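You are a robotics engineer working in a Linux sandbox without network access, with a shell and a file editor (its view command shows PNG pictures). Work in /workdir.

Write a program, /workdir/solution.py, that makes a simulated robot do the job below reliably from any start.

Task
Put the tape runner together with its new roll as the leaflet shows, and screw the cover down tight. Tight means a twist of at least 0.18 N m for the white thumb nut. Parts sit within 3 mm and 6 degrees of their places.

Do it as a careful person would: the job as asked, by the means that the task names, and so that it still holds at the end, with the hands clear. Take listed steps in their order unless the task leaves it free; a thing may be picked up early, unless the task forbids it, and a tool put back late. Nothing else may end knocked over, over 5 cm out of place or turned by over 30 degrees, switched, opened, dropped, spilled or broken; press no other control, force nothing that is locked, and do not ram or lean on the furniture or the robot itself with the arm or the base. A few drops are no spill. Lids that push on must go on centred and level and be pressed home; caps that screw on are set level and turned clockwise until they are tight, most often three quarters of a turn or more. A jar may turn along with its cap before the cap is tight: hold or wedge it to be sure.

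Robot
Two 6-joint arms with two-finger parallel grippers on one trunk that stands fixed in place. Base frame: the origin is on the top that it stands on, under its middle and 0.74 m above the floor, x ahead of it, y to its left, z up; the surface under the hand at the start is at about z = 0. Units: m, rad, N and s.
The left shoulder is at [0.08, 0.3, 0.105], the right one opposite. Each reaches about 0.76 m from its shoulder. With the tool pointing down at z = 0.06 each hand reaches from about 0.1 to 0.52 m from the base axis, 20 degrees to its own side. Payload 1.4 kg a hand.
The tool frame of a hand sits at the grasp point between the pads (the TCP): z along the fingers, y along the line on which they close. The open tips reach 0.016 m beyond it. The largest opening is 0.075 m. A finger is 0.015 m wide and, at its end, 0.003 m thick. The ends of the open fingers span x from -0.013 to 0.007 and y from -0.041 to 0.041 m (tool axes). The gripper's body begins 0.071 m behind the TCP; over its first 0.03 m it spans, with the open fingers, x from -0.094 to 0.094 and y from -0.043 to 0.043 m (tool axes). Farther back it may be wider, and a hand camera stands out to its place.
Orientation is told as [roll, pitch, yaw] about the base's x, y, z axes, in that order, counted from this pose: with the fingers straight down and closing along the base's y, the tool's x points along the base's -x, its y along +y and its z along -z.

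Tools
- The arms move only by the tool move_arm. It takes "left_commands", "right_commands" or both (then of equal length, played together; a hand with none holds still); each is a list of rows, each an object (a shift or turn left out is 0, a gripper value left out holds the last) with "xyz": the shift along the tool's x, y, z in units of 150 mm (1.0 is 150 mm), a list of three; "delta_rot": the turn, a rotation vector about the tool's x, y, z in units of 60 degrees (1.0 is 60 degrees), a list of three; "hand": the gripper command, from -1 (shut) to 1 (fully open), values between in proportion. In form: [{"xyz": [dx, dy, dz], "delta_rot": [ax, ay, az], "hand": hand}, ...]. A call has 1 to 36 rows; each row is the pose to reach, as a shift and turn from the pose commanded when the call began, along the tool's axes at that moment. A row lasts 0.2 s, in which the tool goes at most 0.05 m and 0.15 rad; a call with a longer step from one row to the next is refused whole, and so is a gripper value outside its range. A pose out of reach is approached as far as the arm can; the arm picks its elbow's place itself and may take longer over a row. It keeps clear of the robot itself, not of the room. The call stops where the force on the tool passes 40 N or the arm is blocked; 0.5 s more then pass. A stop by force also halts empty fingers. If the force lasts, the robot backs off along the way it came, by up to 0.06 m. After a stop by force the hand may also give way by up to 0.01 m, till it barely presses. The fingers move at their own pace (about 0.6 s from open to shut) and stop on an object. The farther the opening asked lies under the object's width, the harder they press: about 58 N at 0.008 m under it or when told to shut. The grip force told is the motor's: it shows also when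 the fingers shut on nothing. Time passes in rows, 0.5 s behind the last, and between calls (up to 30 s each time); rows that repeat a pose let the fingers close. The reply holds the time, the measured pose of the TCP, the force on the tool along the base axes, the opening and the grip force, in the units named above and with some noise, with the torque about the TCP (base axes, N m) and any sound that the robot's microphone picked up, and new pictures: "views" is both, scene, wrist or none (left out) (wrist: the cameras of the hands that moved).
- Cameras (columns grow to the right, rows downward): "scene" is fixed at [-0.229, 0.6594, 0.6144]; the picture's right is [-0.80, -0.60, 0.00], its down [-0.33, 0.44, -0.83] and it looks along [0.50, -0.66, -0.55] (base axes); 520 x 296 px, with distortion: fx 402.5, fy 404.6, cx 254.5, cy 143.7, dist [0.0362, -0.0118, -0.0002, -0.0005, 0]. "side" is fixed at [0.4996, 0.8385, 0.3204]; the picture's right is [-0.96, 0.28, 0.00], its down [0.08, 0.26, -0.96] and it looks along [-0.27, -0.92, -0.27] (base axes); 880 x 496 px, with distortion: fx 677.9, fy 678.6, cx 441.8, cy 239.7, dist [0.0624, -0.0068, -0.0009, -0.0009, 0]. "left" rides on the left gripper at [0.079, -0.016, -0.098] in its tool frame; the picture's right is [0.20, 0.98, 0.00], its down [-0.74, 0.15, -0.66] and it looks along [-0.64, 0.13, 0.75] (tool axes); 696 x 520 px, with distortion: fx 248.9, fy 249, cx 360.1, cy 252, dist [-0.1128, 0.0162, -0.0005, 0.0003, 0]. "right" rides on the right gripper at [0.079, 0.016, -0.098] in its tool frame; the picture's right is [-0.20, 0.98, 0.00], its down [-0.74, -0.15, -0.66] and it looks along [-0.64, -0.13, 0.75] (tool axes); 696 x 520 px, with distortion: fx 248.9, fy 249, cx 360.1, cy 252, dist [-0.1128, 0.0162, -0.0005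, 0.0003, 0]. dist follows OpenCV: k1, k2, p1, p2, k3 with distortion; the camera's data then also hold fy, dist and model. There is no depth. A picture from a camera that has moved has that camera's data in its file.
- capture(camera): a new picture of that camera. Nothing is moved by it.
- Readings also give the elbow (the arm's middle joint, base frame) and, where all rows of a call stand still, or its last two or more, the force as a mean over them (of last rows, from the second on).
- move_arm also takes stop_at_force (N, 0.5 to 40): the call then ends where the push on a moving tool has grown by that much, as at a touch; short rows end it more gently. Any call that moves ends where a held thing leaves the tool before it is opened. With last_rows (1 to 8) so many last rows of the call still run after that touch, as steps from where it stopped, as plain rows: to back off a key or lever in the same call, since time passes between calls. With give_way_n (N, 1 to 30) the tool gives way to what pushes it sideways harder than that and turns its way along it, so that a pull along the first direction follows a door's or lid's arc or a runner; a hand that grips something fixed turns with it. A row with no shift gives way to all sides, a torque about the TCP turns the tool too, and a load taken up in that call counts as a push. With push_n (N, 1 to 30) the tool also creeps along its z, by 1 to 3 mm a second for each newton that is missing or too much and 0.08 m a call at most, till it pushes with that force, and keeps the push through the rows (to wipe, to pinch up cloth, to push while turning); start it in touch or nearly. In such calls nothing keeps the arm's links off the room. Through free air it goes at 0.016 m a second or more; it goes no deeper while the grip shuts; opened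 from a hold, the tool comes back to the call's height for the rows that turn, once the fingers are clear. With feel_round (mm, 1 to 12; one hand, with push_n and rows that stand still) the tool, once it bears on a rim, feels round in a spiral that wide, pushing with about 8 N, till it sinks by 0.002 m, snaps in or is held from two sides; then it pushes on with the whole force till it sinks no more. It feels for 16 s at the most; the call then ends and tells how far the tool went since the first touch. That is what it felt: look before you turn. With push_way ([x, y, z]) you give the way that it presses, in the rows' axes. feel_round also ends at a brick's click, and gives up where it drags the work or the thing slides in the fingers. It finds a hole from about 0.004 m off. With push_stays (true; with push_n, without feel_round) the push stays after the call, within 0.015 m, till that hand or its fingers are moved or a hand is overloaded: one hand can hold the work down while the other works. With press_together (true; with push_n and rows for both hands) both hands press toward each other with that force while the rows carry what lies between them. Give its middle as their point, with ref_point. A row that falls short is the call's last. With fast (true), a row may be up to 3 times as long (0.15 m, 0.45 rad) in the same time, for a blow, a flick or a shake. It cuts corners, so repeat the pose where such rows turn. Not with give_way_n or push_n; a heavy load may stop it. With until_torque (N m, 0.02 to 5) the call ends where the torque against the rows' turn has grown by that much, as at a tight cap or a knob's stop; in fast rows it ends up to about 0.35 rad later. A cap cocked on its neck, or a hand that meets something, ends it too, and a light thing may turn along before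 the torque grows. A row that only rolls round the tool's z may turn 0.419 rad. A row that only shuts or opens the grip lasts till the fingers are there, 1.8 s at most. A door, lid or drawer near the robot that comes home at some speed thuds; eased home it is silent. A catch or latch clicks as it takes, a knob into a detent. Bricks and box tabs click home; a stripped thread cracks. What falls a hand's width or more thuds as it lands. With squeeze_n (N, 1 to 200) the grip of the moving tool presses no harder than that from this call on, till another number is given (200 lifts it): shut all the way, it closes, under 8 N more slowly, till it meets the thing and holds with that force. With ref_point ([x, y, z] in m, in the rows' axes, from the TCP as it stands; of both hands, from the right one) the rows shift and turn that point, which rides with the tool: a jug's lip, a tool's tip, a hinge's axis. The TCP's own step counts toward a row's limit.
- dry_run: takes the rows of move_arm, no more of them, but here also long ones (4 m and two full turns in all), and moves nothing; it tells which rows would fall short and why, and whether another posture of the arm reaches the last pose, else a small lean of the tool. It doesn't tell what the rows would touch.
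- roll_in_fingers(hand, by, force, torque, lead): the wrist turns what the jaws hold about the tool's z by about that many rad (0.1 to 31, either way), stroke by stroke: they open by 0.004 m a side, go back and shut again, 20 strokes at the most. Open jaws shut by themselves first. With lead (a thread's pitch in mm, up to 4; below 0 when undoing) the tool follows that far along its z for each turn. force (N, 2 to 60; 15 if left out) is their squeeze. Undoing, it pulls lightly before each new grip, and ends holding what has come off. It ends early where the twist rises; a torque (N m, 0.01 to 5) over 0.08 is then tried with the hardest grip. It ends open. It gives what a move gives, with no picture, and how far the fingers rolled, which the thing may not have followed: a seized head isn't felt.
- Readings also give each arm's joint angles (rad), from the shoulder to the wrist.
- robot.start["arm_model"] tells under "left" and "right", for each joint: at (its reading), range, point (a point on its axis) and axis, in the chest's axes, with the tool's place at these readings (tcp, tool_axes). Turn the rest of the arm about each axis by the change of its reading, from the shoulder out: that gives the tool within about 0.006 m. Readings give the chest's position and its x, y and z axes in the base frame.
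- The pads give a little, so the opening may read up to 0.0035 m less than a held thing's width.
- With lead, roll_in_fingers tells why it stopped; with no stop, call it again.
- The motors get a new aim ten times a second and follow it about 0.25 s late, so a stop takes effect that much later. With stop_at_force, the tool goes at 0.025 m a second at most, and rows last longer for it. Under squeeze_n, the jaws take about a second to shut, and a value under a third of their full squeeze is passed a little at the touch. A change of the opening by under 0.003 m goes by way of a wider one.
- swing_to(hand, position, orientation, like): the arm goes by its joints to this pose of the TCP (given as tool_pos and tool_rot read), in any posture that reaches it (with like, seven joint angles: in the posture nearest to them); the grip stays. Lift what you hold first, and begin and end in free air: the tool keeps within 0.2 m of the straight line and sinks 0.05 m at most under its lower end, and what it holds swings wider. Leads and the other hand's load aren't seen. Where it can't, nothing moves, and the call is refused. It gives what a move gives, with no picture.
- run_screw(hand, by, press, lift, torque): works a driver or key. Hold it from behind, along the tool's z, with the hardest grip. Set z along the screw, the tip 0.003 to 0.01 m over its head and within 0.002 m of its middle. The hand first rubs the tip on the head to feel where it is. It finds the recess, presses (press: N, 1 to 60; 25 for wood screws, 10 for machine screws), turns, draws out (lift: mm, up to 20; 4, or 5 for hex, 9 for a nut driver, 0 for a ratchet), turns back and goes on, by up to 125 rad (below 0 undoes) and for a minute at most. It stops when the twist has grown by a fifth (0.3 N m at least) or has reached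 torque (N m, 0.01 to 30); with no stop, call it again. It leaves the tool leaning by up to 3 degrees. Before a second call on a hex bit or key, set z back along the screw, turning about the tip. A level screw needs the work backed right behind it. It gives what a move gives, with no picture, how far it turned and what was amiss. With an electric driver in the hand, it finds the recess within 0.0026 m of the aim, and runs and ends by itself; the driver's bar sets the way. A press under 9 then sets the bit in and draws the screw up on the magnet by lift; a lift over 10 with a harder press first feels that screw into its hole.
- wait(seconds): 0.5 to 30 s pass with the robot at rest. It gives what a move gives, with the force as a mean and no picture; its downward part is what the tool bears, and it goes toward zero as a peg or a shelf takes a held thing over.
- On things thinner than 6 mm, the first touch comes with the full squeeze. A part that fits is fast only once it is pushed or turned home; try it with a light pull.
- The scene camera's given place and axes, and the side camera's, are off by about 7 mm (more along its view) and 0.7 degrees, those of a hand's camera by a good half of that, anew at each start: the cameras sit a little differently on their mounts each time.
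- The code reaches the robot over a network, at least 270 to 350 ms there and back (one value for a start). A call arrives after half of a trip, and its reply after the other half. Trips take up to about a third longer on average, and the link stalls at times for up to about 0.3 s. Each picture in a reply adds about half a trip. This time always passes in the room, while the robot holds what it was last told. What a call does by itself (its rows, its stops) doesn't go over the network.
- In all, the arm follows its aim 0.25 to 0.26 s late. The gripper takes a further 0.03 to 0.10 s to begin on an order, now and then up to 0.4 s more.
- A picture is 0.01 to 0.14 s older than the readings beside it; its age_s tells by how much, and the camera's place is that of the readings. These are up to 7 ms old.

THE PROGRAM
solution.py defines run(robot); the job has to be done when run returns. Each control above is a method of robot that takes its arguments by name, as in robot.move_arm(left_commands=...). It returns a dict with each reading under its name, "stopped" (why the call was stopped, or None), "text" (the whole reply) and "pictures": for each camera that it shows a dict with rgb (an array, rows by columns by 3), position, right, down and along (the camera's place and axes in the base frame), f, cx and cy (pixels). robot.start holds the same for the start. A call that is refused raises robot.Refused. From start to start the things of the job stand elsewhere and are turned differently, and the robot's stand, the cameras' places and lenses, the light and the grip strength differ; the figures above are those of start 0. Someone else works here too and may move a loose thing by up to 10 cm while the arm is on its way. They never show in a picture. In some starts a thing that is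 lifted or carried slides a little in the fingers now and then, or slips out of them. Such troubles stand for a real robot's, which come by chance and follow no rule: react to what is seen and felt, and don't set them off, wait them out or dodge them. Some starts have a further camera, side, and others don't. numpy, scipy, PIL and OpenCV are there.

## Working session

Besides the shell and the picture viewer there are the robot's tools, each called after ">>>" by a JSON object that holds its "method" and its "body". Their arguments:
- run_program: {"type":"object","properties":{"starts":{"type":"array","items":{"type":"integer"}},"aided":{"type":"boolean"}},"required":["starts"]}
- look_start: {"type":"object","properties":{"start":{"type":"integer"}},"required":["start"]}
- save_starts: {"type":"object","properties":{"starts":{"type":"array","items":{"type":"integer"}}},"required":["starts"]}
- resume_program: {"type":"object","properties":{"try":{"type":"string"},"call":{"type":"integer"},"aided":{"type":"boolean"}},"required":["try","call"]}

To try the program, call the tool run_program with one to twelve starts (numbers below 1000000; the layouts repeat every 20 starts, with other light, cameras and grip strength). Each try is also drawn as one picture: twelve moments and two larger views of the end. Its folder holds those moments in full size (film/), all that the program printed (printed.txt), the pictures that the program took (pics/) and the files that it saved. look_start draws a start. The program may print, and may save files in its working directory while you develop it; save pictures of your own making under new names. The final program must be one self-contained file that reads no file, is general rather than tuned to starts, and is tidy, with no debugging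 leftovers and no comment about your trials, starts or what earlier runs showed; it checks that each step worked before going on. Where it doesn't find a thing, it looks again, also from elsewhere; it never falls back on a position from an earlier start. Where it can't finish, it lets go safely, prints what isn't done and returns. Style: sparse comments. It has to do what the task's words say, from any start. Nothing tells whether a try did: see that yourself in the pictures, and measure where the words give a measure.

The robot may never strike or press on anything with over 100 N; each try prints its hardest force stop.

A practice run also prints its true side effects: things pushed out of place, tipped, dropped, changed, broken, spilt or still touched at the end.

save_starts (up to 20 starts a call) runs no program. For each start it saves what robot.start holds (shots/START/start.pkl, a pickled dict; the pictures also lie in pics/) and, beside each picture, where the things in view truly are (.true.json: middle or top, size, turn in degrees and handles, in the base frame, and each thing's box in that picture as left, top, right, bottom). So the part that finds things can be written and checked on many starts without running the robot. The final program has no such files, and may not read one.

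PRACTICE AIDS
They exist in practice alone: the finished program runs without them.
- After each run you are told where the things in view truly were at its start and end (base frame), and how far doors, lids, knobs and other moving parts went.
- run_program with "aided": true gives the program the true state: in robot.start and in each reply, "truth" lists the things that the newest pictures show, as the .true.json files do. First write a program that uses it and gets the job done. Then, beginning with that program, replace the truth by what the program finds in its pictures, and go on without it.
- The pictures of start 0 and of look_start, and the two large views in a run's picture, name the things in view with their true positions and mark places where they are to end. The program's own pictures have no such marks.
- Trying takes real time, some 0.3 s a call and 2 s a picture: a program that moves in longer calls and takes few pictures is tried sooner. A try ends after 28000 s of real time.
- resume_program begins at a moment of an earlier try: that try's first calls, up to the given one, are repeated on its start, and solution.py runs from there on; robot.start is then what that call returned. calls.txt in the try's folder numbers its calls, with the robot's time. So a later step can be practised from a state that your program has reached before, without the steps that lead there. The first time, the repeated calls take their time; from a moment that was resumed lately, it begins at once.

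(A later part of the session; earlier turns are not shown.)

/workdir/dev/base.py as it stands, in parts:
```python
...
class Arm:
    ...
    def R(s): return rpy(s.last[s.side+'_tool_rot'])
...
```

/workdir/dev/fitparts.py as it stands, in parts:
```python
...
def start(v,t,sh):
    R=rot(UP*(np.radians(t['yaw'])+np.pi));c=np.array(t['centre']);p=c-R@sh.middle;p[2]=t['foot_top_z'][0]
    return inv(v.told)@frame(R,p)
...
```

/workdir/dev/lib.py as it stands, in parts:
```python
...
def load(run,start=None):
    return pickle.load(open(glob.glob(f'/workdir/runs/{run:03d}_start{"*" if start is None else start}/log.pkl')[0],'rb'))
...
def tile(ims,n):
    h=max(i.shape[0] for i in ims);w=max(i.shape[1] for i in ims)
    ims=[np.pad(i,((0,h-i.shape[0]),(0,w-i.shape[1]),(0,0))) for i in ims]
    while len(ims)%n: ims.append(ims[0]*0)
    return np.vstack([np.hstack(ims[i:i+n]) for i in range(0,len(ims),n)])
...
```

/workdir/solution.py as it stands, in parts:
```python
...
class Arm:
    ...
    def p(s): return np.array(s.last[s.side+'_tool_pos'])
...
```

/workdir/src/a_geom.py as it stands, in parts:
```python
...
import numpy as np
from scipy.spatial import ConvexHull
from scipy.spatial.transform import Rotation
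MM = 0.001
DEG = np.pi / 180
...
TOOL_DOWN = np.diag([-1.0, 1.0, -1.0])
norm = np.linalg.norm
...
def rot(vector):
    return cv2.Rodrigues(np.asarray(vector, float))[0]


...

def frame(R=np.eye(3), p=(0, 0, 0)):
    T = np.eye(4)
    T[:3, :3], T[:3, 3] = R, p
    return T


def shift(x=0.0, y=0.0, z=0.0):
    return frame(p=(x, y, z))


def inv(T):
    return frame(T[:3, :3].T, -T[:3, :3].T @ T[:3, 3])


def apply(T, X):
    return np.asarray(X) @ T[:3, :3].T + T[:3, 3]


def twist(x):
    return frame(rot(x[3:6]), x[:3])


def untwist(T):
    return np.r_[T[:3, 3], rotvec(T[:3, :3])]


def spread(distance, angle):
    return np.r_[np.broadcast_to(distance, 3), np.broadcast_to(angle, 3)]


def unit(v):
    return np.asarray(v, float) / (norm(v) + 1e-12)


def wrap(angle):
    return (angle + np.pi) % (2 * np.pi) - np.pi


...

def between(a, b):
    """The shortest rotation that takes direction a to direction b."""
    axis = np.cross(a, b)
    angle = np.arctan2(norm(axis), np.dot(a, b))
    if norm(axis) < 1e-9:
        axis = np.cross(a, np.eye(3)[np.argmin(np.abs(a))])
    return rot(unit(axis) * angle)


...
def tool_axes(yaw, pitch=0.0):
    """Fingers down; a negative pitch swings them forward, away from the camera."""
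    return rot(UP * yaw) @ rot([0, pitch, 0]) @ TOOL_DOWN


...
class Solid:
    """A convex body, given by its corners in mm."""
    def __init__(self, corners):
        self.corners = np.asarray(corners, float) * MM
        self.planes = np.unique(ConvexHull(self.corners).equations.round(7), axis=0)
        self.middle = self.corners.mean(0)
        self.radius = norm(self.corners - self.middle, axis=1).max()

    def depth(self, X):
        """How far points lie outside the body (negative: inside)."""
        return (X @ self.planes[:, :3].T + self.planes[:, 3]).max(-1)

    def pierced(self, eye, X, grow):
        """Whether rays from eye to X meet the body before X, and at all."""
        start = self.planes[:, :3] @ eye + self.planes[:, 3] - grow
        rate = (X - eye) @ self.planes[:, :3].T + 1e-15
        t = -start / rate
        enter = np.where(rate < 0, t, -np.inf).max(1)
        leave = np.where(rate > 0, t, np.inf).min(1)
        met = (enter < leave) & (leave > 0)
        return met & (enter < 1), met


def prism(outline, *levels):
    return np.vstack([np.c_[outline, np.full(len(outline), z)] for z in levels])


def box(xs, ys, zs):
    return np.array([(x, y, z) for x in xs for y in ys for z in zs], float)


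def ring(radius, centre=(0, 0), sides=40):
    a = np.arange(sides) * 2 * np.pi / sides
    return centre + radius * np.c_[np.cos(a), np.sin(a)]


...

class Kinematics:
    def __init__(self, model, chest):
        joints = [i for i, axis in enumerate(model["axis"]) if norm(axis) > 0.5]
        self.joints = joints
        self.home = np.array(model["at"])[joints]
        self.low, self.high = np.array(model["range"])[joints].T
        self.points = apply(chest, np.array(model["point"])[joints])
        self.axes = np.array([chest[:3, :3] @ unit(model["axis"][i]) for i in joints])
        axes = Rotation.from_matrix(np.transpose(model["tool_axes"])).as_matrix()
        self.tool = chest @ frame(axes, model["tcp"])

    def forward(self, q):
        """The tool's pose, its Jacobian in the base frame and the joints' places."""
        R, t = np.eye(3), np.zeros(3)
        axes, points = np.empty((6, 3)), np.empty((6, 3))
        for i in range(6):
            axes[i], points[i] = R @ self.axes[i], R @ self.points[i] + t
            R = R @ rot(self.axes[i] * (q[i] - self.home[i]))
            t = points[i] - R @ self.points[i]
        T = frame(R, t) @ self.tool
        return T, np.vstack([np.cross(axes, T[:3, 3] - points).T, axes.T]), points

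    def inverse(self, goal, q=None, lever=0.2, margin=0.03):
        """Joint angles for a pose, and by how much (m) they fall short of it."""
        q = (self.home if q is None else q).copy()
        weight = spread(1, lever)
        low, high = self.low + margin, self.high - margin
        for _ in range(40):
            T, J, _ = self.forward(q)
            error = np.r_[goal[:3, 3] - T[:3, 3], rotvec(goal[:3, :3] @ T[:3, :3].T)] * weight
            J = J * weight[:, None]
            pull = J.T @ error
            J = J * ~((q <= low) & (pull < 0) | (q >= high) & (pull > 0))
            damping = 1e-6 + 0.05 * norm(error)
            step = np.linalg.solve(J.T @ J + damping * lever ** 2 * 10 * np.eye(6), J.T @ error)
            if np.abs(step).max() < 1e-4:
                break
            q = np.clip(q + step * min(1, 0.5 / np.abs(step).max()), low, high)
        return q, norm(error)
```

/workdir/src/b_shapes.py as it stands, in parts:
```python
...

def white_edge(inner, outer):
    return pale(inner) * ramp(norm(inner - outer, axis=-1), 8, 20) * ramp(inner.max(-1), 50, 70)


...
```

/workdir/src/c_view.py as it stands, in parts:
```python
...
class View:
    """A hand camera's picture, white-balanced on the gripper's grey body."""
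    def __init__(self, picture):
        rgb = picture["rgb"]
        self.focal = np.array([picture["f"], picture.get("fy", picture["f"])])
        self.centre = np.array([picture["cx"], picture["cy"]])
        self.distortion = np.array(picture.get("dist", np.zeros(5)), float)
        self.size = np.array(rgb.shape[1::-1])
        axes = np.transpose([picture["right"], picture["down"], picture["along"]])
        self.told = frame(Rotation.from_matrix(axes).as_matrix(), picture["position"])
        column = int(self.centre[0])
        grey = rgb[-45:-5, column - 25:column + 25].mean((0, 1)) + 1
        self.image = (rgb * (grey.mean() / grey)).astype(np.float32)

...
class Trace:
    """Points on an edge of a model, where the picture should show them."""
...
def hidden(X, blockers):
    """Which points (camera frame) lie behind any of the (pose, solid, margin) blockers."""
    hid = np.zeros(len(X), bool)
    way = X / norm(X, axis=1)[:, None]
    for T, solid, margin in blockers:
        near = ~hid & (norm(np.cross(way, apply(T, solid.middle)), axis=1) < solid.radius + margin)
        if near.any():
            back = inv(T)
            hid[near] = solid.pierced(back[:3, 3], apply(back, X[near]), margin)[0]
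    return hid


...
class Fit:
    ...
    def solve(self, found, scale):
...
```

View /workdir/start0/pics/000_side.png

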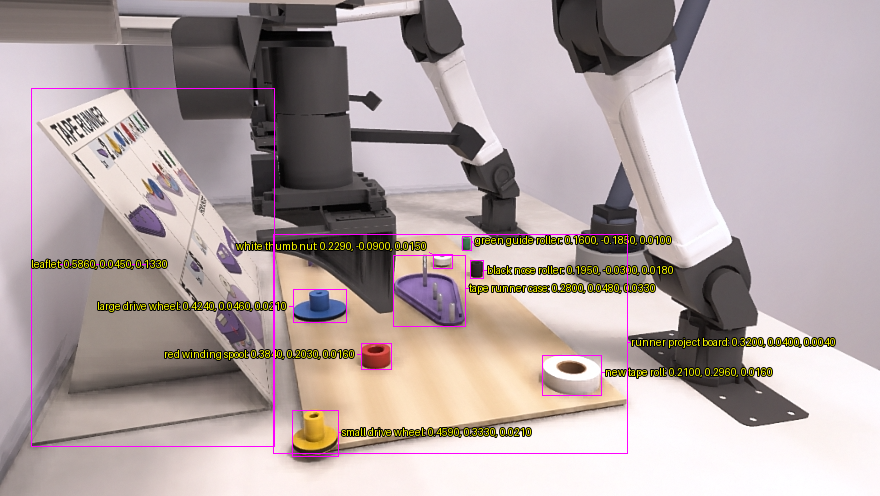

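View /workdir/start0/pics/000_left.png

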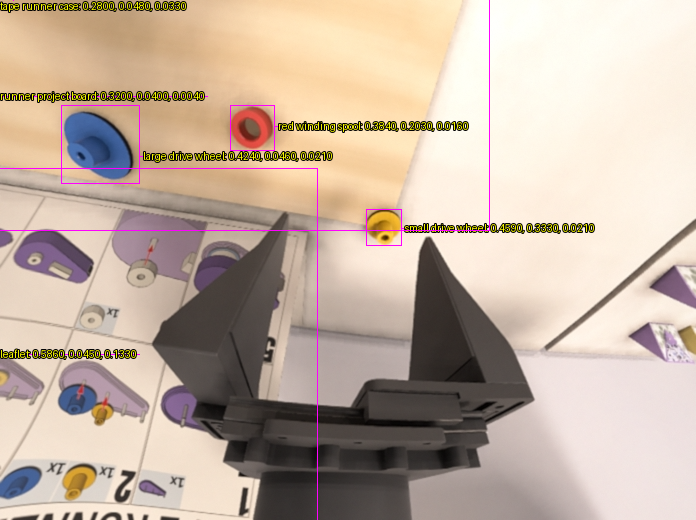

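```bash
cd /workdir; python -c "
import pickle,numpy as np
np.set_printoptions(precision=4,suppress=True)
for s in (0,7):
  o=pickle.load(open(f'shots/{s}/start.pkl','rb'))
  if s==0: print([k for k in o])
  for side in ('left','right')[:2 if s==0 else 1]:
    m=o['arm_model'][side]
    for k,v in m.items(): print(side,k,np.array(v).tolist())
  print(o['chest position'],o['chest axes'],o['left_tool_pos'],o['left_joint angles'])
"; cat summ.py; python summ.py | cut -c1-260 | head -30
```

```text
['stopped', 'text', 't', 'left_tool_pos', 'left_tool_rot', 'left_wrist_force', 'left_torque', 'left_grip_width', 'left_gripper_force', 'left_joint angles', 'left_elbow', 'right_tool_pos', 'right_tool_rot', 'right_wrist_force', 'right_torque', 'right_grip_width', 'right_gripper_force', 'right_joint angles', 'right_elbow', 'chest position', 'chest axes', 'pictures', 'arm_model']
left at [0.00471, 0.43476, 0.0, 1.26711, 1.43571, 1.56573, 0.0096]
left range [[-2.58309, 3.01942], [-1.53589, 2.05949], [0.0, 0.0], [0.03491, 3.05433], [-1.53589, 1.53589], [0.03491, 3.10669], [-2.05949, 2.05949]]
left point [[0.06, 0.3, -0.0409], [0.08, 0.2999, 0.0], [0.08, 0.2999, 0.0], [0.1912, 0.2993, 0.2395], [0.4419, 0.2981, 0.267], [0.4817, 0.298, 0.1931], [0.4424, 0.298, 0.1577]]
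left axis [[0.0, 0.0, -1.0], [0.0048, 1.0, 0.0], [0.0, 0.0, 0.0], [0.0048, 1.0, 0.0], [0.0048, 1.0, 0.0], [1.0, -0.0048, 0.004], [-0.0039, 0.0051, 1.0]]
left slides [False, False, False, False, False, False, False]
left tcp [0.3989, 0.2971, 0.0265]
left tool_axes [[-1.0, -0.0047, -0.0039], [-0.0047, 1.0, -0.0051], [0.0039, -0.0051, -1.0]]
right at [0.21223, 0.42621, 0.0, 1.28055, 1.42663, 1.56591, 0.20769]
right range [[-2.58309, 3.01942], [-1.53589, 2.05949], [0.0, 0.0], [0.03491, 3.05433], [-1.53589, 1.53589], [0.03491, 3.10669], [-2.05949, 2.05949]]
right point [[0.06, -0.3, -0.0409], [0.0795, -0.2958, 0.0], [0.0795, -0.2958, 0.0], [0.1863, -0.2728, 0.2404], [0.4315, -0.2199, 0.2666], [0.4707, -0.2115, 0.1929], [0.4323, -0.2196, 0.1573]]
right axis [[0.0, 0.0, 1.0], [-0.2107, 0.9776, 0.0], [0.0, 0.0, 0.0], [-0.2107, 0.9776, 0.0], [-0.2107, 0.9776, 0.0], [-0.9775, -0.2107, -0.0081], [0.0069, 0.0065, -1.0]]
right slides [False, False, False, False, False, False, False]
right tcp [0.3892, -0.2189, 0.026]
right tool_axes [[-1.0, -0.0046, -0.0069], [-0.0047, 1.0, 0.0065], [0.0069, 0.0065, -1.0]]
[0.0, -0.0, 0.1048] [[1.0, 0.0, 0.0], [0.0, 1.0, 0.0], [0.0, 0.0, 1.0]] [0.3988, 0.297, 0.1315] [0.005, 0.435, 0.0, 1.267, 1.436, 1.566, 0.009]
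left at [0.00367, 0.43337, 0.0, 1.27706, 1.42558, 1.56661, 0.00908]
left range [[-2.58309, 3.01942], [-1.53589, 2.05949], [0.0, 0.0], [0.03491, 3.05433], [-1.53589, 1.53589], [0.03491, 3.10669], [-2.05949, 2.05949]]
left point [[0.06, 0.3, -0.0409], [0.08, 0.2999, 0.0], [0.08, 0.2999, 0.0], [0.1908, 0.2995, 0.2396], [0.4418, 0.2986, 0.265], [0.4817, 0.2985, 0.1912], [0.4424, 0.2985, 0.1557]]
left axis [[0.0, 0.0, -1.0], [0.0037, 1.0, 0.0], [0.0, 0.0, 0.0], [0.0037, 1.0, 0.0], [0.0037, 1.0, 0.0], [1.0, -0.0037, 0.0057], [-0.0057, 0.0042, 1.0]]
left slides [False, False, False, False, False, False, False]
left tcp [0.3992, 0.2977, 0.0244]
left tool_axes [[-1.0, -0.0055, -0.0057], [-0.0055, 1.0, -0.0042], [0.0057, -0.0042, -1.0]]
[0.0001, -0.0002, 0.105] [[1.0, 0.0, 0.0], [0.0, 1.0, 0.0], [0.0, 0.0, 1.0]] [0.3992, 0.2977, 0.1294] [0.003, 0.433, 0.0, 1.278, 1.426, 1.567, 0.009]
import json,pickle,glob
for s in range(20):
    d=pickle.load(open(f'shots/{s}/start.pkl','rb'))
    t=json.load(open(f'shots/{s}/pics/000_left.true.json'))['things']
    print(s,list(d['pictures']),d['left_tool_pos'],d['right_tool_pos'], d['chest position'] if 'chest position' in d else '')
    print('   ',' | '.join(f"{x['name'].split()[-2][:4]}{x['name'].split()[-1][:5]} {x['centre'][0]:.3f},{x['centre'][1]:.3f},{x['foot_top_z'][0]:.3f} {x['yaw']:.0f}" if len(x['name'].split())>1 else f"{x['name']} {x['centre']} {x['yaw']}" for x in t))
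0 ['scene', 'right', 'left', 'side'] [0.3988, 0.297, 0.1315] [0.3891, -0.2191, 0.1308] [0.0, -0.0, 0.1048]
    runncase 0.280,0.048,0.008 -90 | drivwheel 0.424,0.046,0.008 -133 | drivwheel 0.459,0.333,0.008 -79 | taperoll 0.210,0.296,0.008 146 | windspool 0.384,0.203,0.008 -56 | noserolle 0.195,-0.030,0.008 76 | guidrolle 0.160,-0.185,0.000 -94 | runncover 0.366,-0
1 ['scene', 'right', 'left', 'side'] [0.3982, 0.2974, 0.1365] [0.3881, -0.2193, 0.131] [0.0001, -0.0002, 0.1051]
    runncase 0.212,-0.035,-0.002 -84 | drivwheel 0.244,0.287,0.008 -77 | drivwheel 0.337,0.302,0.008 70 | taperoll 0.485,0.158,0.008 4 | windspool 0.458,0.324,0.008 146 | noserolle 0.382,0.171,0.008 -33 | guidrolle 0.456,0.109,0.008 -79 | runncover 0.445,-0.02
2 ['scene', 'right', 'left', 'side'] [0.3986, 0.2975, 0.1317] [0.389, -0.2191, 0.131] [-0.0, -0.0001, 0.1051]
    runncase 0.223,-0.006,0.008 -47 | drivwheel 0.301,0.399,0.000 -77 | drivwheel 0.305,0.126,0.008 -55 | taperoll 0.199,0.199,-0.002 -53 | windspool 0.504,0.148,0.008 95 | noserolle 0.234,-0.303,0.000 -92 | guidrolle 0.223,-0.161,0.008 -169 | runncover 0.424,
3 ['scene', 'right', 'left', 'side'] [0.3988, 0.2976, 0.1312] [0.3064, -0.2975, 0.1309] [0.0001, 0.0001, 0.105]
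    runncase 0.217,0.188,0.008 -1 | drivwheel 0.471,0.277,0.008 -107 | drivwheel 0.327,0.079,0.008 -60 | taperoll 0.339,0.436,0.008 28 | windspool 0.410,0.113,0.008 86 | noserolle 0.271,-0.071,0.008 19 | guidrolle 0.450,0.146,0.008 -44 | runncover 0.373,-0.061
4 ['scene', 'right', 'left', 'side'] [0.3988, 0.2978, 0.1309] [0.307, -0.2978, 0.1308] [0.0, 0.0001, 0.1049]
    runncase 0.266,0.128,0.008 -76 | drivwheel 0.280,0.339,0.008 -73 | drivwheel 0.243,0.266,0.008 88 | taperoll 0.251,0.445,-0.001 -77 | windspool 0.372,0.485,0.000 48 | noserolle 0.200,-0.034,-0.002 -100 | guidrolle 0.429,0.138,0.008 -77 | runncover 0.446,0.
5 ['scene', 'right', 'left', 'side'] [0.3982, 0.2974, 0.1318] [0.3879, -0.2193, 0.1313] [-0.0, -0.0001, 0.105]
    runncase 0.207,0.072,0.008 -6 | drivwheel 0.209,0.260,0.008 115 | drivwheel 0.423,0.232,0.008 -145 | taperoll 0.281,0.410,0.000 -27 | windspool 0.395,0.112,0.008 -145 | noserolle 0.174,-0.205,0.008 -169 | guidrolle 0.362,-0.236,0.008 76 | runncover 0.378,-
6 ['scene', 'right', 'left', 'side'] [0.3982, 0.2972, 0.1358] [0.3993, -0.2974, 0.1312] [0.0001, -0.0, 0.1051]
    runncase 0.205,0.052,0.000 8 | drivwheel 0.366,0.253,0.008 -118 | drivwheel 0.501,-0.164,0.008 169 | taperoll 0.244,0.239,0.008 46 | windspool 0.426,0.163,0.008 -70 | noserolle 0.348,-0.066,0.008 1 | guidrolle 0.385,-0.200,0.008 -50 | runncover 0.315,-0.34
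7 ['scene', 'right', 'left', 'side'] [0.3992, 0.2977, 0.1294] [0.3996, -0.2974, 0.1305] [0.0001, -0.0002, 0.105]
    runncase 0.282,0.084,0.008 12 | drivwheel 0.402,0.340,-0.002 -138 | drivwheel 0.220,0.261,-0.002 -107 | taperoll 0.336,0.232,0.008 131 | windspool 0.251,0.326,-0.002 -39 | noserolle 0.153,-0.316,0.000 166 | guidrolle 0.366,-0.106,0.008 -23 | runncover 0.46
8 ['scene', 'right', 'left', 'side'] [0.3978, 0.2969, 0.1321] [0.3973, -0.2976, 0.1315] [0.0, -0.0002, 0.1049]
    runncase 0.212,-0.008,-0.001 18 | drivwheel 0.399,0.293,-0.003 60 | drivwheel 0.412,-0.041,0.008 178 | taperoll 0.357,0.161,0.008 -16 | windspool 0.229,0.178,0.008 -121 | noserolle 0.470,0.054,0.008 67 | guidrolle 0.429,-0.116,0.008 -132 | runncover 0.359,
9 ['scene', 'right', 'left', 'side'] [0.3985, 0.2972, 0.1297] [0.3878, -0.2197, 0.1314] [-0.0001, 0.0, 0.105]
    runncase 0.225,0.055,0.008 15 | drivwheel 0.434,0.206,0.008 4 | drivwheel 0.357,0.191,0.008 5 | taperoll 0.242,0.289,0.008 24 | windspool 0.330,0.245,0.008 -132 | noserolle 0.271,0.172,0.008 39 | guidrolle 0.427,-0.113,0.008 -13 | runncover 0.439,0.014,0.0
10 ['scene', 'right', 'left', 'side'] [0.3985, 0.297, 0.1324] [0.388, -0.2196, 0.1311] [0.0, 0.0002, 0.1051]
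    runncase 0.236,0.106,0.008 -110 | drivwheel 0.360,0.194,0.008 -94 | drivwheel 0.247,0.305,0.008 7 | taperoll 0.421,0.317,0.008 166 | windspool 0.462,0.190,0.008 -79 | noserolle 0.300,-0.208,0.008 -72 | guidrolle 0.474,-0.256,0.000 103 | runncover 0.419,-0.
11 ['scene', 'right', 'left', 'side'] [0.3982, 0.2975, 0.1372] [0.3056, -0.2974, 0.1311] [0.0003, 0.0, 0.1049]
    runncase 0.237,0.167,0.008 12 | drivwheel 0.427,0.337,0.008 -82 | drivwheel 0.216,0.413,-0.002 164 | taperoll 0.430,0.220,0.008 118 | windspool 0.364,0.510,0.000 -15 | noserolle 0.208,-0.021,-0.002 -92 | guidrolle 0.359,0.264,0.008 98 | runncover 0.445,0.0
12 ['scene', 'right', 'left', 'side'] [0.3995, 0.2976, 0.115] [0.3992, -0.2976, 0.1312] [0.0002, -0.0001, 0.105]
    runncase 0.230,-0.002,0.008 -61 | drivwheel 0.435,0.040,0.008 -123 | drivwheel 0.339,0.347,0.000 -35 | taperoll 0.379,-0.072,0.008 98 | windspool 0.342,0.130,0.008 110 | noserolle 0.265,-0.359,0.000 -47 | guidrolle 0.231,-0.302,0.008 134 | runncover 0.434,
13 ['scene', 'right', 'left', 'side'] [0.3894, 0.2187, 0.1325] [0.3976, -0.2978, 0.1315] [0.0001, -0.0, 0.105]
    runncase 0.188,-0.047,0.008 159 | drivwheel 0.309,0.181,0.008 -99 | drivwheel 0.214,0.194,0.008 92 | taperoll 0.163,0.102,-0.002 -149 | windspool 0.459,0.201,0.008 -157 | noserolle 0.320,-0.150,0.008 100 | guidrolle 0.162,-0.143,0.000 -142 | runncover 0.36
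14 ['scene', 'right', 'left', 'side'] [0.3993, 0.2975, 0.1104] [0.3971, -0.2973, 0.1316] [0.0001, -0.0, 0.105]
    runncase 0.238,-0.012,0.008 63 | drivwheel 0.438,0.150,0.008 -84 | drivwheel 0.289,0.231,0.008 -174 | taperoll 0.537,0.332,0.000 28 | windspool 0.494,0.218,0.008 -115 | noserolle 0.425,0.065,0.008 -70 | guidrolle 0.531,-0.124,-0.003 -82 | runncover 0.445,-
```

```bash
cd /workdir; python -c "
import json,numpy as np
for s in range(20):
    t={x['name']:x for x in json.load(open(f'shots/{s}/pics/000_scene.true.json'))['things']}
    b=t['runner project board'];l=t['leaflet'];a=np.radians(b['yaw']+90);R=np.array([[np.cos(a),np.sin(a)],[-np.sin(a),np.cos(a)]])
    loc=lambda x:(R@(np.array(x['centre'][:2])-b['centre'][:2]))
    far=[(k[:9],loc(x).round(3).tolist()) for k,x in t.items() if x is not l and loc(x)[0]+x['size'][1]/2>.14 and x is not b]
    print(s,b['centre'][:2],b['yaw'],'leaf',loc(l).round(3),l['yaw']-b['yaw'],l['size'],far)
"
```

```text
0 [0.32, 0.04] -90.0 leaf [0.266 0.005] 0.0 [0.42, 0.193, 0.265] [('small dri', [0.139, 0.293])]
1 [0.37, 0.09] -90.0 leaf [0.263 0.02 ] -1.0 [0.42, 0.193, 0.265] [('new tape ', [0.115, 0.068])]
2 [0.362, 0.036] -91.0 leaf [ 0.276 -0.004] 2.0 [0.42, 0.193, 0.265] [('red windi', [0.14, 0.114])]
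3 [0.363, 0.214] -90.0 leaf [ 0.27  -0.028] -3.0 [0.42, 0.193, 0.265] []
4 [0.372, 0.13] -91.0 leaf [0.266 0.047] -1.0 [0.42, 0.193, 0.265] []
5 [0.321, 0.019] -91.0 leaf [0.264 0.026] 1.0 [0.42, 0.193, 0.265] []
6 [0.375, 0.0] -90.0 leaf [ 0.26 -0.01] 0.0 [0.42, 0.193, 0.265] [('small dri', [0.126, -0.164])]
7 [0.37, 0.014] -91.0 leaf [ 0.265 -0.019] 1.0 [0.42, 0.193, 0.265] [('tape runn', [0.097, -0.078])]
8 [0.37, -0.01] -90.0 leaf [ 0.266 -0.008] -1.0 [0.42, 0.193, 0.265] []
9 [0.363, 0.088] -88.0 leaf [0.27  0.011] -2.0 [0.42, 0.193, 0.265] []
10 [0.37, 0.09] -90.0 leaf [ 0.271 -0.042] 1.0 [0.42, 0.193, 0.265] []
11 [0.37, 0.14] -90.0 leaf [0.261 0.025] -1.0 [0.42, 0.193, 0.265] []
12 [0.37, -0.01] -90.0 leaf [0.258 0.003] 0.0 [0.42, 0.193, 0.265] []
13 [0.32, -0.06] -90.0 leaf [ 0.267 -0.008] 2.0 [0.42, 0.193, 0.265] [('red windi', [0.139, 0.261])]
14 [0.37, -0.01] -90.0 leaf [0.273 0.011] 0.0 [0.42, 0.193, 0.265] [('new tape ', [0.167, 0.342]), ('green gui', [0.161, -0.114])]
15 [0.322, 0.024] -89.0 leaf [0.268 0.01 ] 0.0 [0.42, 0.193, 0.265] [('large dri', [0.17, 0.327])]
16 [0.37, 0.04] -90.0 leaf [0.264 0.062] -1.0 [0.42, 0.193, 0.265] []
17 [0.312, -0.042] -91.0 leaf [ 0.271 -0.032] 2.0 [0.42, 0.193, 0.265] []
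18 [0.37, -0.01] -90.0 leaf [0.265 0.   ] 0.0 [0.42, 0.193, 0.265] []
19 [0.37, 0.14] -90.0 leaf [0.263 0.083] 0.0 [0.42, 0.193, 0.265] []
```

```bash
cd /workdir; python - <<'E'
s=open('src/a_geom.py').read()
i=s.index('class Kinematics')
s=s[:i]+'''class Kinematics:
    """A waist, three parallel joints, and two wrist joints whose axes meet."""

    def __init__(self, model, chest):
        self.joints = [i for i, axis in enumerate(model["axis"]) if norm(axis) > 0.5]
        self.home = np.array(model["at"])[self.joints]
        self.low, self.high = np.array(model["range"])[self.joints].T
        self.points = apply(chest, np.array(model["point"])[self.joints])
        self.axes = np.array([chest[:3, :3] @ unit(model["axis"][i]) for i in self.joints])
        self.tool = chest @ frame(orthogonal(model["tool_axes"]), model["tcp"])
        self.waist = self.points[0]
        self.wrist = self.points[4] + self.axes[4] * (self.axes[4] @ (self.points[5] - self.points[4]))

    def forward(self, q):
        """The tool's pose, its Jacobian in the tool's frame and the joints' places."""
        R, t = np.eye(3), np.zeros(3)
        axes, points = np.empty((6, 3)), np.empty((6, 3))
        for i in range(6):
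            axes[i], points[i] = R @ self.axes[i], R @ self.points[i] + t
            R = R @ rot(self.axes[i] * (q[i] - self.home[i]))
            t = points[i] - R @ self.points[i]
        T = frame(R, t) @ self.tool
        return T, np.hstack([np.cross(axes, T[:3, 3] - points) @ T[:3, :3], axes @ T[:3, :3]]).T, points

    def inverse(self, goal):
        """Joint angles for a pose, and their least distance (rad) from a limit."""
        axes, points, hinge = self.axes, self.points, self.axes[1]
        G = goal @ inv(self.tool)
        wrist, turns = apply(G, self.wrist) - self.waist, np.zeros(6)
        turns[0] = angle_about(axes[0], self.wrist - self.waist, wrist)
        back = rot(-axes[0] * turns[0])
        R, wrist = back @ G[:3, :3], back @ wrist + self.waist
        lean = np.arcsin(np.clip([R @ axes[5] @ hinge, axes[5] @ hinge], -1, 1))
        turns[4] = (lean[0] - lean[1]) * np.sign(cross(axes[4], axes[5]) @ hinge)
        swing = rot(axes[4] * turns[4])
        pitch = angle_about(hinge, swing @ axes[5], R @ axes[5])
        turns[5] = angle_about(axes[5], axes[4], (rot(hinge * pitch) @ swing).T @ R @ axes[4])
        reach = wrist - rot(hinge * pitch) @ (self.wrist - points[3]) - points[1]
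        upper, fore = points[2] - points[1], points[3] - points[2]
        cosine = (reach @ reach - upper @ upper - fore @ fore) / (2 * norm(upper) * norm(fore))
        turns[2] = np.arccos(np.clip(cosine, -1, 1)) - angle_about(hinge, upper, fore)
        turns[1] = angle_about(hinge, upper + rot(hinge * turns[2]) @ fore, reach)
        turns[3] = pitch - turns[1] - turns[2]
        middle = (self.low + self.high) / 2
        q = middle + wrap(self.home + turns - middle)
        return q, min((q - self.low).min(), (self.high - q).min(), 0.99 - cosine)
'''
s=s.replace('''def frame(R=np.eye(3)''','''def orthogonal(axes):
    return Rotation.from_matrix(np.transpose(axes)).as_matrix()


def cross(a, b):
    return np.array([a[1] * b[2] - a[2] * b[1], a[2] * b[0] - a[0] * b[2], a[0] * b[1] - a[1] * b[0]])


def frame(R=np.eye(3)''')
s=s.replace('''def spread(''','''def carry(T):
    """Turns a small twist of a frame into the twist of what rides on it at T."""
    J = np.zeros((6, 6))
    J[:3, :3] = J[3:, 3:] = T[:3, :3].T
    J[:3, 3:] = T[:3, :3].T @ np.cross(np.eye(3), T[:3, 3]).T
    return J


def spread(''')
s=s.replace('''def between(''','''def angle_about(axis, a, b):
    return np.arctan2(cross(a, b) @ axis, a @ b - (a @ axis) * (b @ axis))


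def between(''')
s=s.replace("axis = np.cross(a, b)","axis = cross(a, b)").replace("axis = np.cross(a, np.eye","axis = cross(a, np.eye")
s=s.replace("from scipy.spatial import ConvexHull","from scipy.linalg import block_diag\nfrom scipy.spatial import ConvexHull")
s=s.replace('''        """Whether rays from eye to X meet the body before X, and at all."""''','''        """Whether the rays from eye to X meet the body before X, and at all."""''')
open('src/a_geom.py','w').write(s)
s=open('src/c_view.py').read()
s=s.replace('''        axes = np.transpose([picture["right"], picture["down"], picture["along"]])
        self.told = frame(Rotation.from_matrix(axes).as_matrix(), picture["position"])
''','''        self.told = frame(orthogonal([picture[k] for k in ("right", "down", "along")]), picture["position"])
''')
s=s.replace('''    way = X / norm(X, axis=1)[:, None]
    for T''','''    way = X / norm(X, axis=1)[:, None]
    X = X - 3 * MM * way
    for T''')
open('src/c_view.py','w').write(s)
E
cat > /tmp/t.py <<'E'
import sys;sys.path.insert(0,'/workdir/dev')
from lib import *
import time
o=pickle.load(open('/workdir/shots/0/start.pkl','rb'))
for side in ('left','right'):
    k=Kinematics(o['arm_model'][side],frame(orthogonal(o['chest axes']),o['chest position']))
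    rng=np.random.default_rng(0);E=[];t=time.time()
    for i in range(2000):
        T=frame(rot(rng.normal(0,.5,3))@tool_axes(rng.uniform(-3,3),-.3),[rng.uniform(.1,.6),rng.uniform(-.5,.5),rng.uniform(0,.2)])
        q,s=k.inverse(T)
        if s>0: E.append(np.abs(untwist(inv(T)@k.forward(q)[0])))
    print(len(E),np.max(E,0),np.mean(E,0),time.time()-t)
x=rng.normal(0,1e-4,6);print(untwist(inv(T)@twist(x)@T)-carry(T)@x)
q=k.home;print(untwist(inv(k.forward(q)[0])@k.forward(q+x)[0])-k.forward(q)[1]@x)
E
OMP_NUM_THREADS=1 python /tmp/t.py
```

```text
558 [2.01852866e-05 1.82327806e-05 1.53887842e-05 7.99780978e-09
 1.22086283e-08 1.97953327e-12] [5.28533632e-06 7.26600611e-06 2.84636692e-06 9.48411274e-10
 1.09221784e-09 1.14099151e-12] 0.7709362506866455
513 [1.50846513e-05 1.31317243e-05 1.29634908e-05 1.89805088e-09
 3.04864229e-09 1.76493047e-12] [2.74791865e-06 2.48951107e-06 1.67567503e-06 9.61094836e-11
 1.22494443e-10 1.16156519e-12] 0.659238338470459
[ 2.04353253e-10 -7.66775019e-09 -1.31163685e-09  1.10317571e-17
 -1.03676833e-18 -1.48942273e-17]
[ 2.18289176e-09  8.36934888e-09 -2.54533954e-09 -8.05035036e-09
 -4.72775077e-09  1.16781384e-08]
```

```bash
cd /workdir; cat > src/d_filter.py <<'E'


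# ---------------------------------------------------------------- estimation

class Filter:
    """One Kalman filter over the arms' errors and the things' poses."""

    def __init__(self):
        self.covariance, self.members = np.zeros((0, 0)), []

    def enrol(self, member, sigma):
        member.slots = len(self.covariance) + np.arange(len(sigma))
        self.covariance = block_diag(self.covariance, np.diag(sigma ** 2))
        self.members.append(member)

    def select(self, slots):
        return np.eye(len(self.covariance))[slots]

    def rewrite(self, slots, J, sigma=0.0):
        """Makes the unknowns in these slots J times all unknowns, plus noise."""
        self.covariance[slots] = J @ self.covariance
        self.covariance[:, slots] = self.covariance @ J.T
        self.covariance[slots, slots] += sigma ** 2

    def project(self, J):
        return J @ self.covariance @ J.T

    def fuse(self, J, info, pull, floor=0.0):
        """Takes in evidence on J times the unknowns, given in information form."""
        gain = self.covariance @ J.T @ np.linalg.inv(np.eye(len(J)) + info @ (self.project(J) + floor))
        self.covariance -= gain @ info @ J @ self.covariance
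        self.covariance = (self.covariance + self.covariance.T) / 2
        for member in self.members:
            member.nudge(gain[member.slots] @ pull)

    def assume(self, J, error, sigma, limit=np.inf):
        """Takes in that J times the unknowns equals error, unless that is too unlikely."""
        if error @ np.linalg.solve(self.project(J) + np.diag(sigma ** 2), error) > limit:
            return False
        self.fuse(J, np.diag(sigma ** -2.0), error / sigma ** 2)
        return True


class Thing:
    """A rigid thing that lies in the room, sits on the case or rides in a hand."""

    def __init__(self, name, shape, filter_):
        self.name, self.shape, self.filter = name, shape, filter_
        self.parent, self.local, self.known = None, np.eye(4), False
        filter_.enrol(self, np.ones(6))

    @property
    def pose(self):
        return self.local if self.parent is None else self.parent.pose @ self.local

    @property
    def middle(self):
        return apply(self.pose, self.shape.middle)

    def jacobian(self):
        J = self.filter.select(self.slots)
        return J if self.parent is None else J + carry(self.local) @ self.parent.jacobian()

    def nudge(self, step):
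        self.local = self.local @ twist(step)

    def loosen(self, sigma):
        self.filter.covariance[self.slots, self.slots] += sigma ** 2

    def put(self, parent, local, sigma):
        self.parent, self.local, self.known = parent, local, True
        self.filter.rewrite(self.slots, 0 * self.filter.select(self.slots), sigma)

    def attach(self, parent):
        T, J = self.pose, self.jacobian()
        if parent is not None:
            T = inv(parent.pose) @ T
            J = J - carry(T) @ parent.jacobian()
        self.parent, self.local = parent, T
        self.filter.rewrite(self.slots, J)

    def solids(self):
        T = self.pose
        return [(T, solid) for solid in self.shape.solids]
E
cat > src/e_hand.py <<'E'


# ---------------------------------------------------------------- hands

OPEN = 0.075
PINCH = np.array([-2.5, 0, 10]) * MM
# What the camera sees of each finger's outline: x, distance from the pad's plane, z.
FINGER_LINES = {
    -1: [(-39.9, 24.88, -61.65), (5.21, 25.22, -61.45), (5.18, 25.27, -53.65), (5.27, 7.65, -11.59),
         (4.95, 2.8, 16.67), (4.66, 0.01, 15.88), (-10.7, -0.29, 9.73)],
    1: [(-52.1, 2.17, -35.91), (-7.44, -0.23, 14.35), (4.24, 0.31, 16.52), (5.41, 2.64, 15.98),
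        (5.69, 7.24, -11.54), (5.13, 23.24, -48.34), (3.74, 24.77, -65.98)]}
FINGER = [Solid(np.vstack([box((-7.5,), (0, 2.8), (14.5,)), box((5,), (0, 2.8), (16.5,)),
                           box((-30, 5.5), (0, 7.6), (-11.5,))])),
          Solid(np.vstack([box((-30, 5.5), (0, 7.6), (-11.5,)), box((-65, 6), (0, 26), (-50, -64))]))]
FINGER_CLOUD = np.vstack([FINGER[0].surface(3), FINGER[1].surface(8)])
BODY = [Solid(box((-97, 14), (-47, 47), (-60, -112))), Solid(prism(ring(38, (-43, 0), 12), -112, -220))]
CAMERA = Solid(box((58, 100), (-40, 40), (-76, -118)))
BODY_CLOUD = np.vstack([solid.surface(18) for solid in BODY + [CAMERA]])
PLAY = np.array([0.18, 0.1, 0.1, 0.15, 0.2, 0.2]) * DEG


def straight(start, end, step=0.012):
    move = untwist(inv(start) @ end)
    count = int(max(norm(move[:3]) / step, norm(move[3:]) / 0.1)) + 1
    return [start @ twist(move * (i + 1) / count) for i in range(count)]


class Hand:
    """An arm with its gripper. Its pose is the true one, as far as the filter knows it."""

    def __init__(self, robot, side, filter_):
        self.robot, self.side, self.filter = robot, side, filter_
        self.mirror = 1 if side == "left" else -1
        start = robot.start
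        chest = frame(orthogonal(start["chest axes"]), start["chest position"])
        self.arm = Kinematics(start["arm_model"][side], chest)
        self.offsets, self.play, self.base = np.zeros(6), np.zeros(6), np.eye(4)
        filter_.enrol(self, np.r_[np.full(6, 1.7 * DEG), PLAY, spread(6 * MM, 0.3 * DEG)])
        self.q, self.load, self.mount = self.arm.home, None, None
        self.read(start)

    def read(self, reply):
        self.reply, self.stopped = reply, reply.get("stopped")
        self.opening = reply[self.side + "_grip_width"]
        self.force = np.array(reply[self.side + "_wrist_force"])
        R = Rotation.from_euler("xyz", reply[self.side + "_tool_rot"]).as_matrix() @ TOOL_DOWN
        self.reading = frame(R, reply[self.side + "_tool_pos"])
        q = self.arm.inverse(self.reading)[0]
        travel, self.q = np.abs(q - self.q), q
        self.filter.covariance[self.slots[:6], self.slots[:6]] += travel * (0.1 * DEG) ** 2
        self.shake(np.exp(-(travel / 0.007) ** 2))

    def shake(self, kept):
        """The joints' play keeps only this share of what it was."""
        slots = self.slots[6:12]
        self.filter.rewrite(slots, kept[:, None] * self.filter.select(slots), PLAY * np.sqrt(1 - kept ** 2))
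        self.play = self.play * kept
        self.nudge(np.zeros(18))

    def nudge(self, step):
        self.offsets, self.play = self.offsets + step[:6], self.play + step[6:12]
        self.base = self.base @ twist(step[12:])
        self.reached, self.rates, self.places = self.arm.forward(self.q + self.offsets + self.play)
        self.pose = self.base @ self.reached

    def jacobian(self):
        return np.hstack([self.rates, self.rates, carry(self.reached)]) @ self.filter.select(self.slots)

    def joints(self, T):
        """The readings at which the tool would be at T, and how far they are from a limit."""
        q, slack = self.arm.inverse(inv(self.base) @ T)
        q = q - self.offsets - self.play
        return q, min(slack, (q - self.arm.low).min(), (self.arm.high - q).min())

    def reaches(self, T):
        return self.joints(T)[1] > 0.06

    def arc(self, start, end):
        """The way from pose to pose on which all joints turn evenly."""
        first, last = (self.joints(T)[0] + self.offsets + self.play for T in (start, end))
        way = [self.base @ self.arm.forward(q)[0] for q in np.linspace(first, last, 9)]
        steps = [untwist(inv(a) @ b) for a, b in zip(way, way[1:])]
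        count = int(8 * max(max(norm(s[:3]) / 0.028, norm(s[3:]) / 0.125) for s in steps)) + 1
        return [self.base @ self.arm.forward(q)[0] for q in np.linspace(first, last, count + 1)[1:]]

    def follow(self, poses, opening=None, rest=1, **options):
        """Moves through the poses, one a row. Returns whether nothing stopped it."""
        aims = [self.arm.forward(self.joints(T)[0])[0] for T in poses]
        aims += aims[-1:] * rest
        origin = self.reading
        while aims:
            part, aims = aims[:36], aims[36:]
            steps = [untwist(inv(origin) @ T) for T in part]
            rows = [{"xyz": (s[:3] / 0.15).tolist(), "delta_rot": (s[3:] / (60 * DEG)).tolist()} for s in steps]
            if opening is not None:
                rows[0]["hand"] = float(np.clip(2 * opening / OPEN - 1, -1, 1))
            self.read(self.robot.move_arm(**{self.side + "_commands": rows}, **options))
            if self.stopped:
                return False
            origin = part[-1]
        return True

    def slide(self, goal, step=0.012, **options):
        return self.follow(straight(self.pose, goal, step), **options)

    def settle(self, goal, within=0.7 * MM, tries=3):
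        for _ in range(tries):
            error = untwist(inv(self.pose) @ goal)
            if norm(error[:3]) < within and norm(error[3:]) < within / 0.07:
                break
            if not self.slide(goal):
                return False
        return True

    def grip(self, opening, **options):
        self.follow([self.pose], opening, rest=3, **options)

    def solids(self):
        T, half = self.pose, self.opening / 2
        fingers = [T @ shift(y=half), T @ shift(y=-half) @ np.diag([1.0, -1, 1, 1])]
        return [(F, solid) for F in fingers for solid in FINGER] + [(T, solid) for solid in BODY]

    def calibrate(self, view):
        """Finds where the camera sits on the gripper from the fingers' outlines."""
        points, tangents = [], []
        for side, line in FINGER_LINES.items():
            line = (np.array(line) * MM + [0, self.opening / 2, 0]) * [1, side * self.mirror, 1]
            for a, b in zip(line, line[1:]):
                share = np.linspace(0, 1, int(norm(b - a) / (2.5 * MM)) + 4)[1:-1, None]
                points.append(a + share * (b - a))
                tangents.append(np.tile(unit(b - a) * self.mirror, (len(share), 1)))
        points, tangents = np.vstack(points), np.vstack(tangents)
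        T = inv(view.told) @ self.reading
        doubt = carry(T) @ np.diag(spread(4 * MM, 0.005) ** 2) @ carry(T).T
        fit = Fit(view, T, doubt, lambda T: ([Trace(view, T, points, tangents, finger_edge)], 1), 25)
        self.mount = inv(fit.T)
        return fit.quality
E
python - <<'E'
s=open('/workdir/src/a_geom.py').read()
s=s.replace('''        self.planes = np.unique(ConvexHull(self.corners).equations.round(7), axis=0)
''','''        hull = ConvexHull(self.corners)
        self.planes, self.faces = np.unique(hull.equations.round(7), axis=0), hull.simplices
''')
s=s.replace('''    def depth(self, X):''','''    def surface(self, spacing):
        """Points all over the body, about so many mm apart."""
        points = [self.corners]
        for face in self.corners[self.faces]:
            n = int(norm(face - np.roll(face, 1, 0), axis=1).max() / (spacing * MM)) + 1
            points.append(np.array([(i, j, n - i - j) for i in range(n + 1) for j in range(n + 1 - i)]) @ face / n)
        points = np.vstack(points)
        return points[np.unique(np.round(points / (spacing * MM)), axis=0, return_index=True)[1]]

    def depth(self, X):''')
open('/workdir/src/a_geom.py','w').write(s)
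s=open('/workdir/src/b_shapes.py').read()
s=s.replace('''def white_edge(''','''def finger_edge(inner, outer):
    return 1.0 * (inner.max(-1) < 110) * (outer.max(-1) > 1.6 * inner.max(-1))


def white_edge(''')
open('/workdir/src/b_shapes.py','w').write(s)
E
cat > dev/rec.py <<'E'


# ---- dev recorder
import pickle as _pickle, traceback as _tb, time as _time
class _Rec:
    def __init__(s, robot):
        s._r=robot; s.start=robot.start; s.Refused=robot.Refused; s.log=[('start',{},s._strip(robot.start))]; s.n=0
    def _strip(s, r):
        r=dict(r)
        if r.get('pictures'):
            r['pictures']={k:{**p,'rgb':cv2.imencode('.png',p['rgb'])[1].tobytes()} for k,p in r['pictures'].items() if k in('left','right')}
        return r
    def __getattr__(s, name):
        if name.startswith('_'): raise AttributeError(name)
        f=getattr(s._r,name)
        def call(**kw):
            r=f(**kw); s.n+=1; s.log.append((name,kw,s._strip(r))); return r
        return call
_run=run
def run(robot):
    global REC
    REC=rec=_Rec(robot); t=_time.process_time()
    try: _run(rec)
    except Exception: _tb.print_exc(file=__import__('sys').stdout)
    print('calls',rec.n,'pics',sum(1 for l in rec.log if l[0]=='capture'),'cpu',round(_time.process_time()-t))
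    _pickle.dump(rec.log,open('log.pkl','wb'))
E
cat > dev/build.sh <<'E'
#!/bin/bash
# build.sh            -> final ; build.sh dev [extra.py] -> with recorder
cd /workdir
if [ -z "$1" ]; then cat src/[a-z]_*.py > solution.py; else shift; cat src/[a-z]_*.py "$@" dev/rec.py > solution.py; fi
python -m py_compile solution.py && wc -l solution.py
E
chmod +x dev/build.sh
cat >> dev/lib.py <<'E'
def pic(p): return {**p,'rgb':cv2.imdecode(np.frombuffer(p['rgb'],np.uint8),1)} if isinstance(p['rgb'],bytes) else p
class Stub:
    def __init__(s,start): s.start=start
E
cat > /tmp/t.py <<'E'
import sys;sys.path.insert(0,'/workdir/dev')
from lib import *
print(len(FINGER_CLOUD),len(BODY_CLOUD))
X=[]
for s in range(20):
  o=pickle.load(open(f'/workdir/shots/{s}/start.pkl','rb'))
  for side in ('left','right'):
    h=Hand(Stub(o),side,Filter());v=View(o['pictures'][side]);q=h.calibrate(v)
    x=untwist(inv(inv(h.reading)@v.told)@h.mount)*1000;X.append(np.r_[q,x])
    assert np.abs(h.q-np.array(o[side+'_joint angles'])[h.arm.joints]).max()<.01
X=np.array(X);print(X[:,0].round(2),X.mean(0).round(2),X.std(0).round(2),X[:4].round(1),sep='\n')
E
OMP_NUM_THREADS=1 python /tmp/t.py
```

```text
402 340
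[0.83 0.97 0.98 0.98 0.92 0.96 0.91 0.98 0.94 0.94 0.81 0.99 0.93 0.97
 0.95 0.97 0.95 0.99 0.93 0.95 0.95 0.99 0.96 0.95 0.94 0.98 0.93 0.99
 0.9  0.99 0.88 0.98 0.94 0.89 0.96 0.99 0.87 0.98 0.9  0.94]
[ 0.94  0.32 -0.01  0.04  0.52  1.94  0.35]
[0.04 1.97 2.77 4.78 3.54 2.54 4.2 ]
[[ 0.8  1.3 -3.9  3.  -1.6  1.8  4.5]
 [ 1.  -2.   4.2 -3.1 -2.1  4.5  4.5]
 [ 1.   0.4 -2.2 -6.   2.3  0.5 -0.4]
 [ 1.   0.7 -3.2 -5.9 -6.4 -1.8 -4.3]]
```

```bash
cd /workdir; cat > dev/x5.py <<'E'
def run(robot):
    F=Filter()
    for side in ('left','right'):
        h=Hand(robot,side,F);m=h.mirror
        for x,y,z,yaw,pitch in ((.29,.10,.14,-45,-5),(.25,.42,.14,25,-5),(.2,.29,.14,-10,0)):
            T=frame(tool_axes(m*yaw*DEG,pitch*DEG),(x,m*y,z))
            if not h.reaches(T): print('no',x,y,h.joints(T));continue
            h.follow(h.arc(h.pose,T),rest=2);robot.capture(camera=side)
E
dev/build.sh dev dev/x5.py
```

```text
881 solution.py
```

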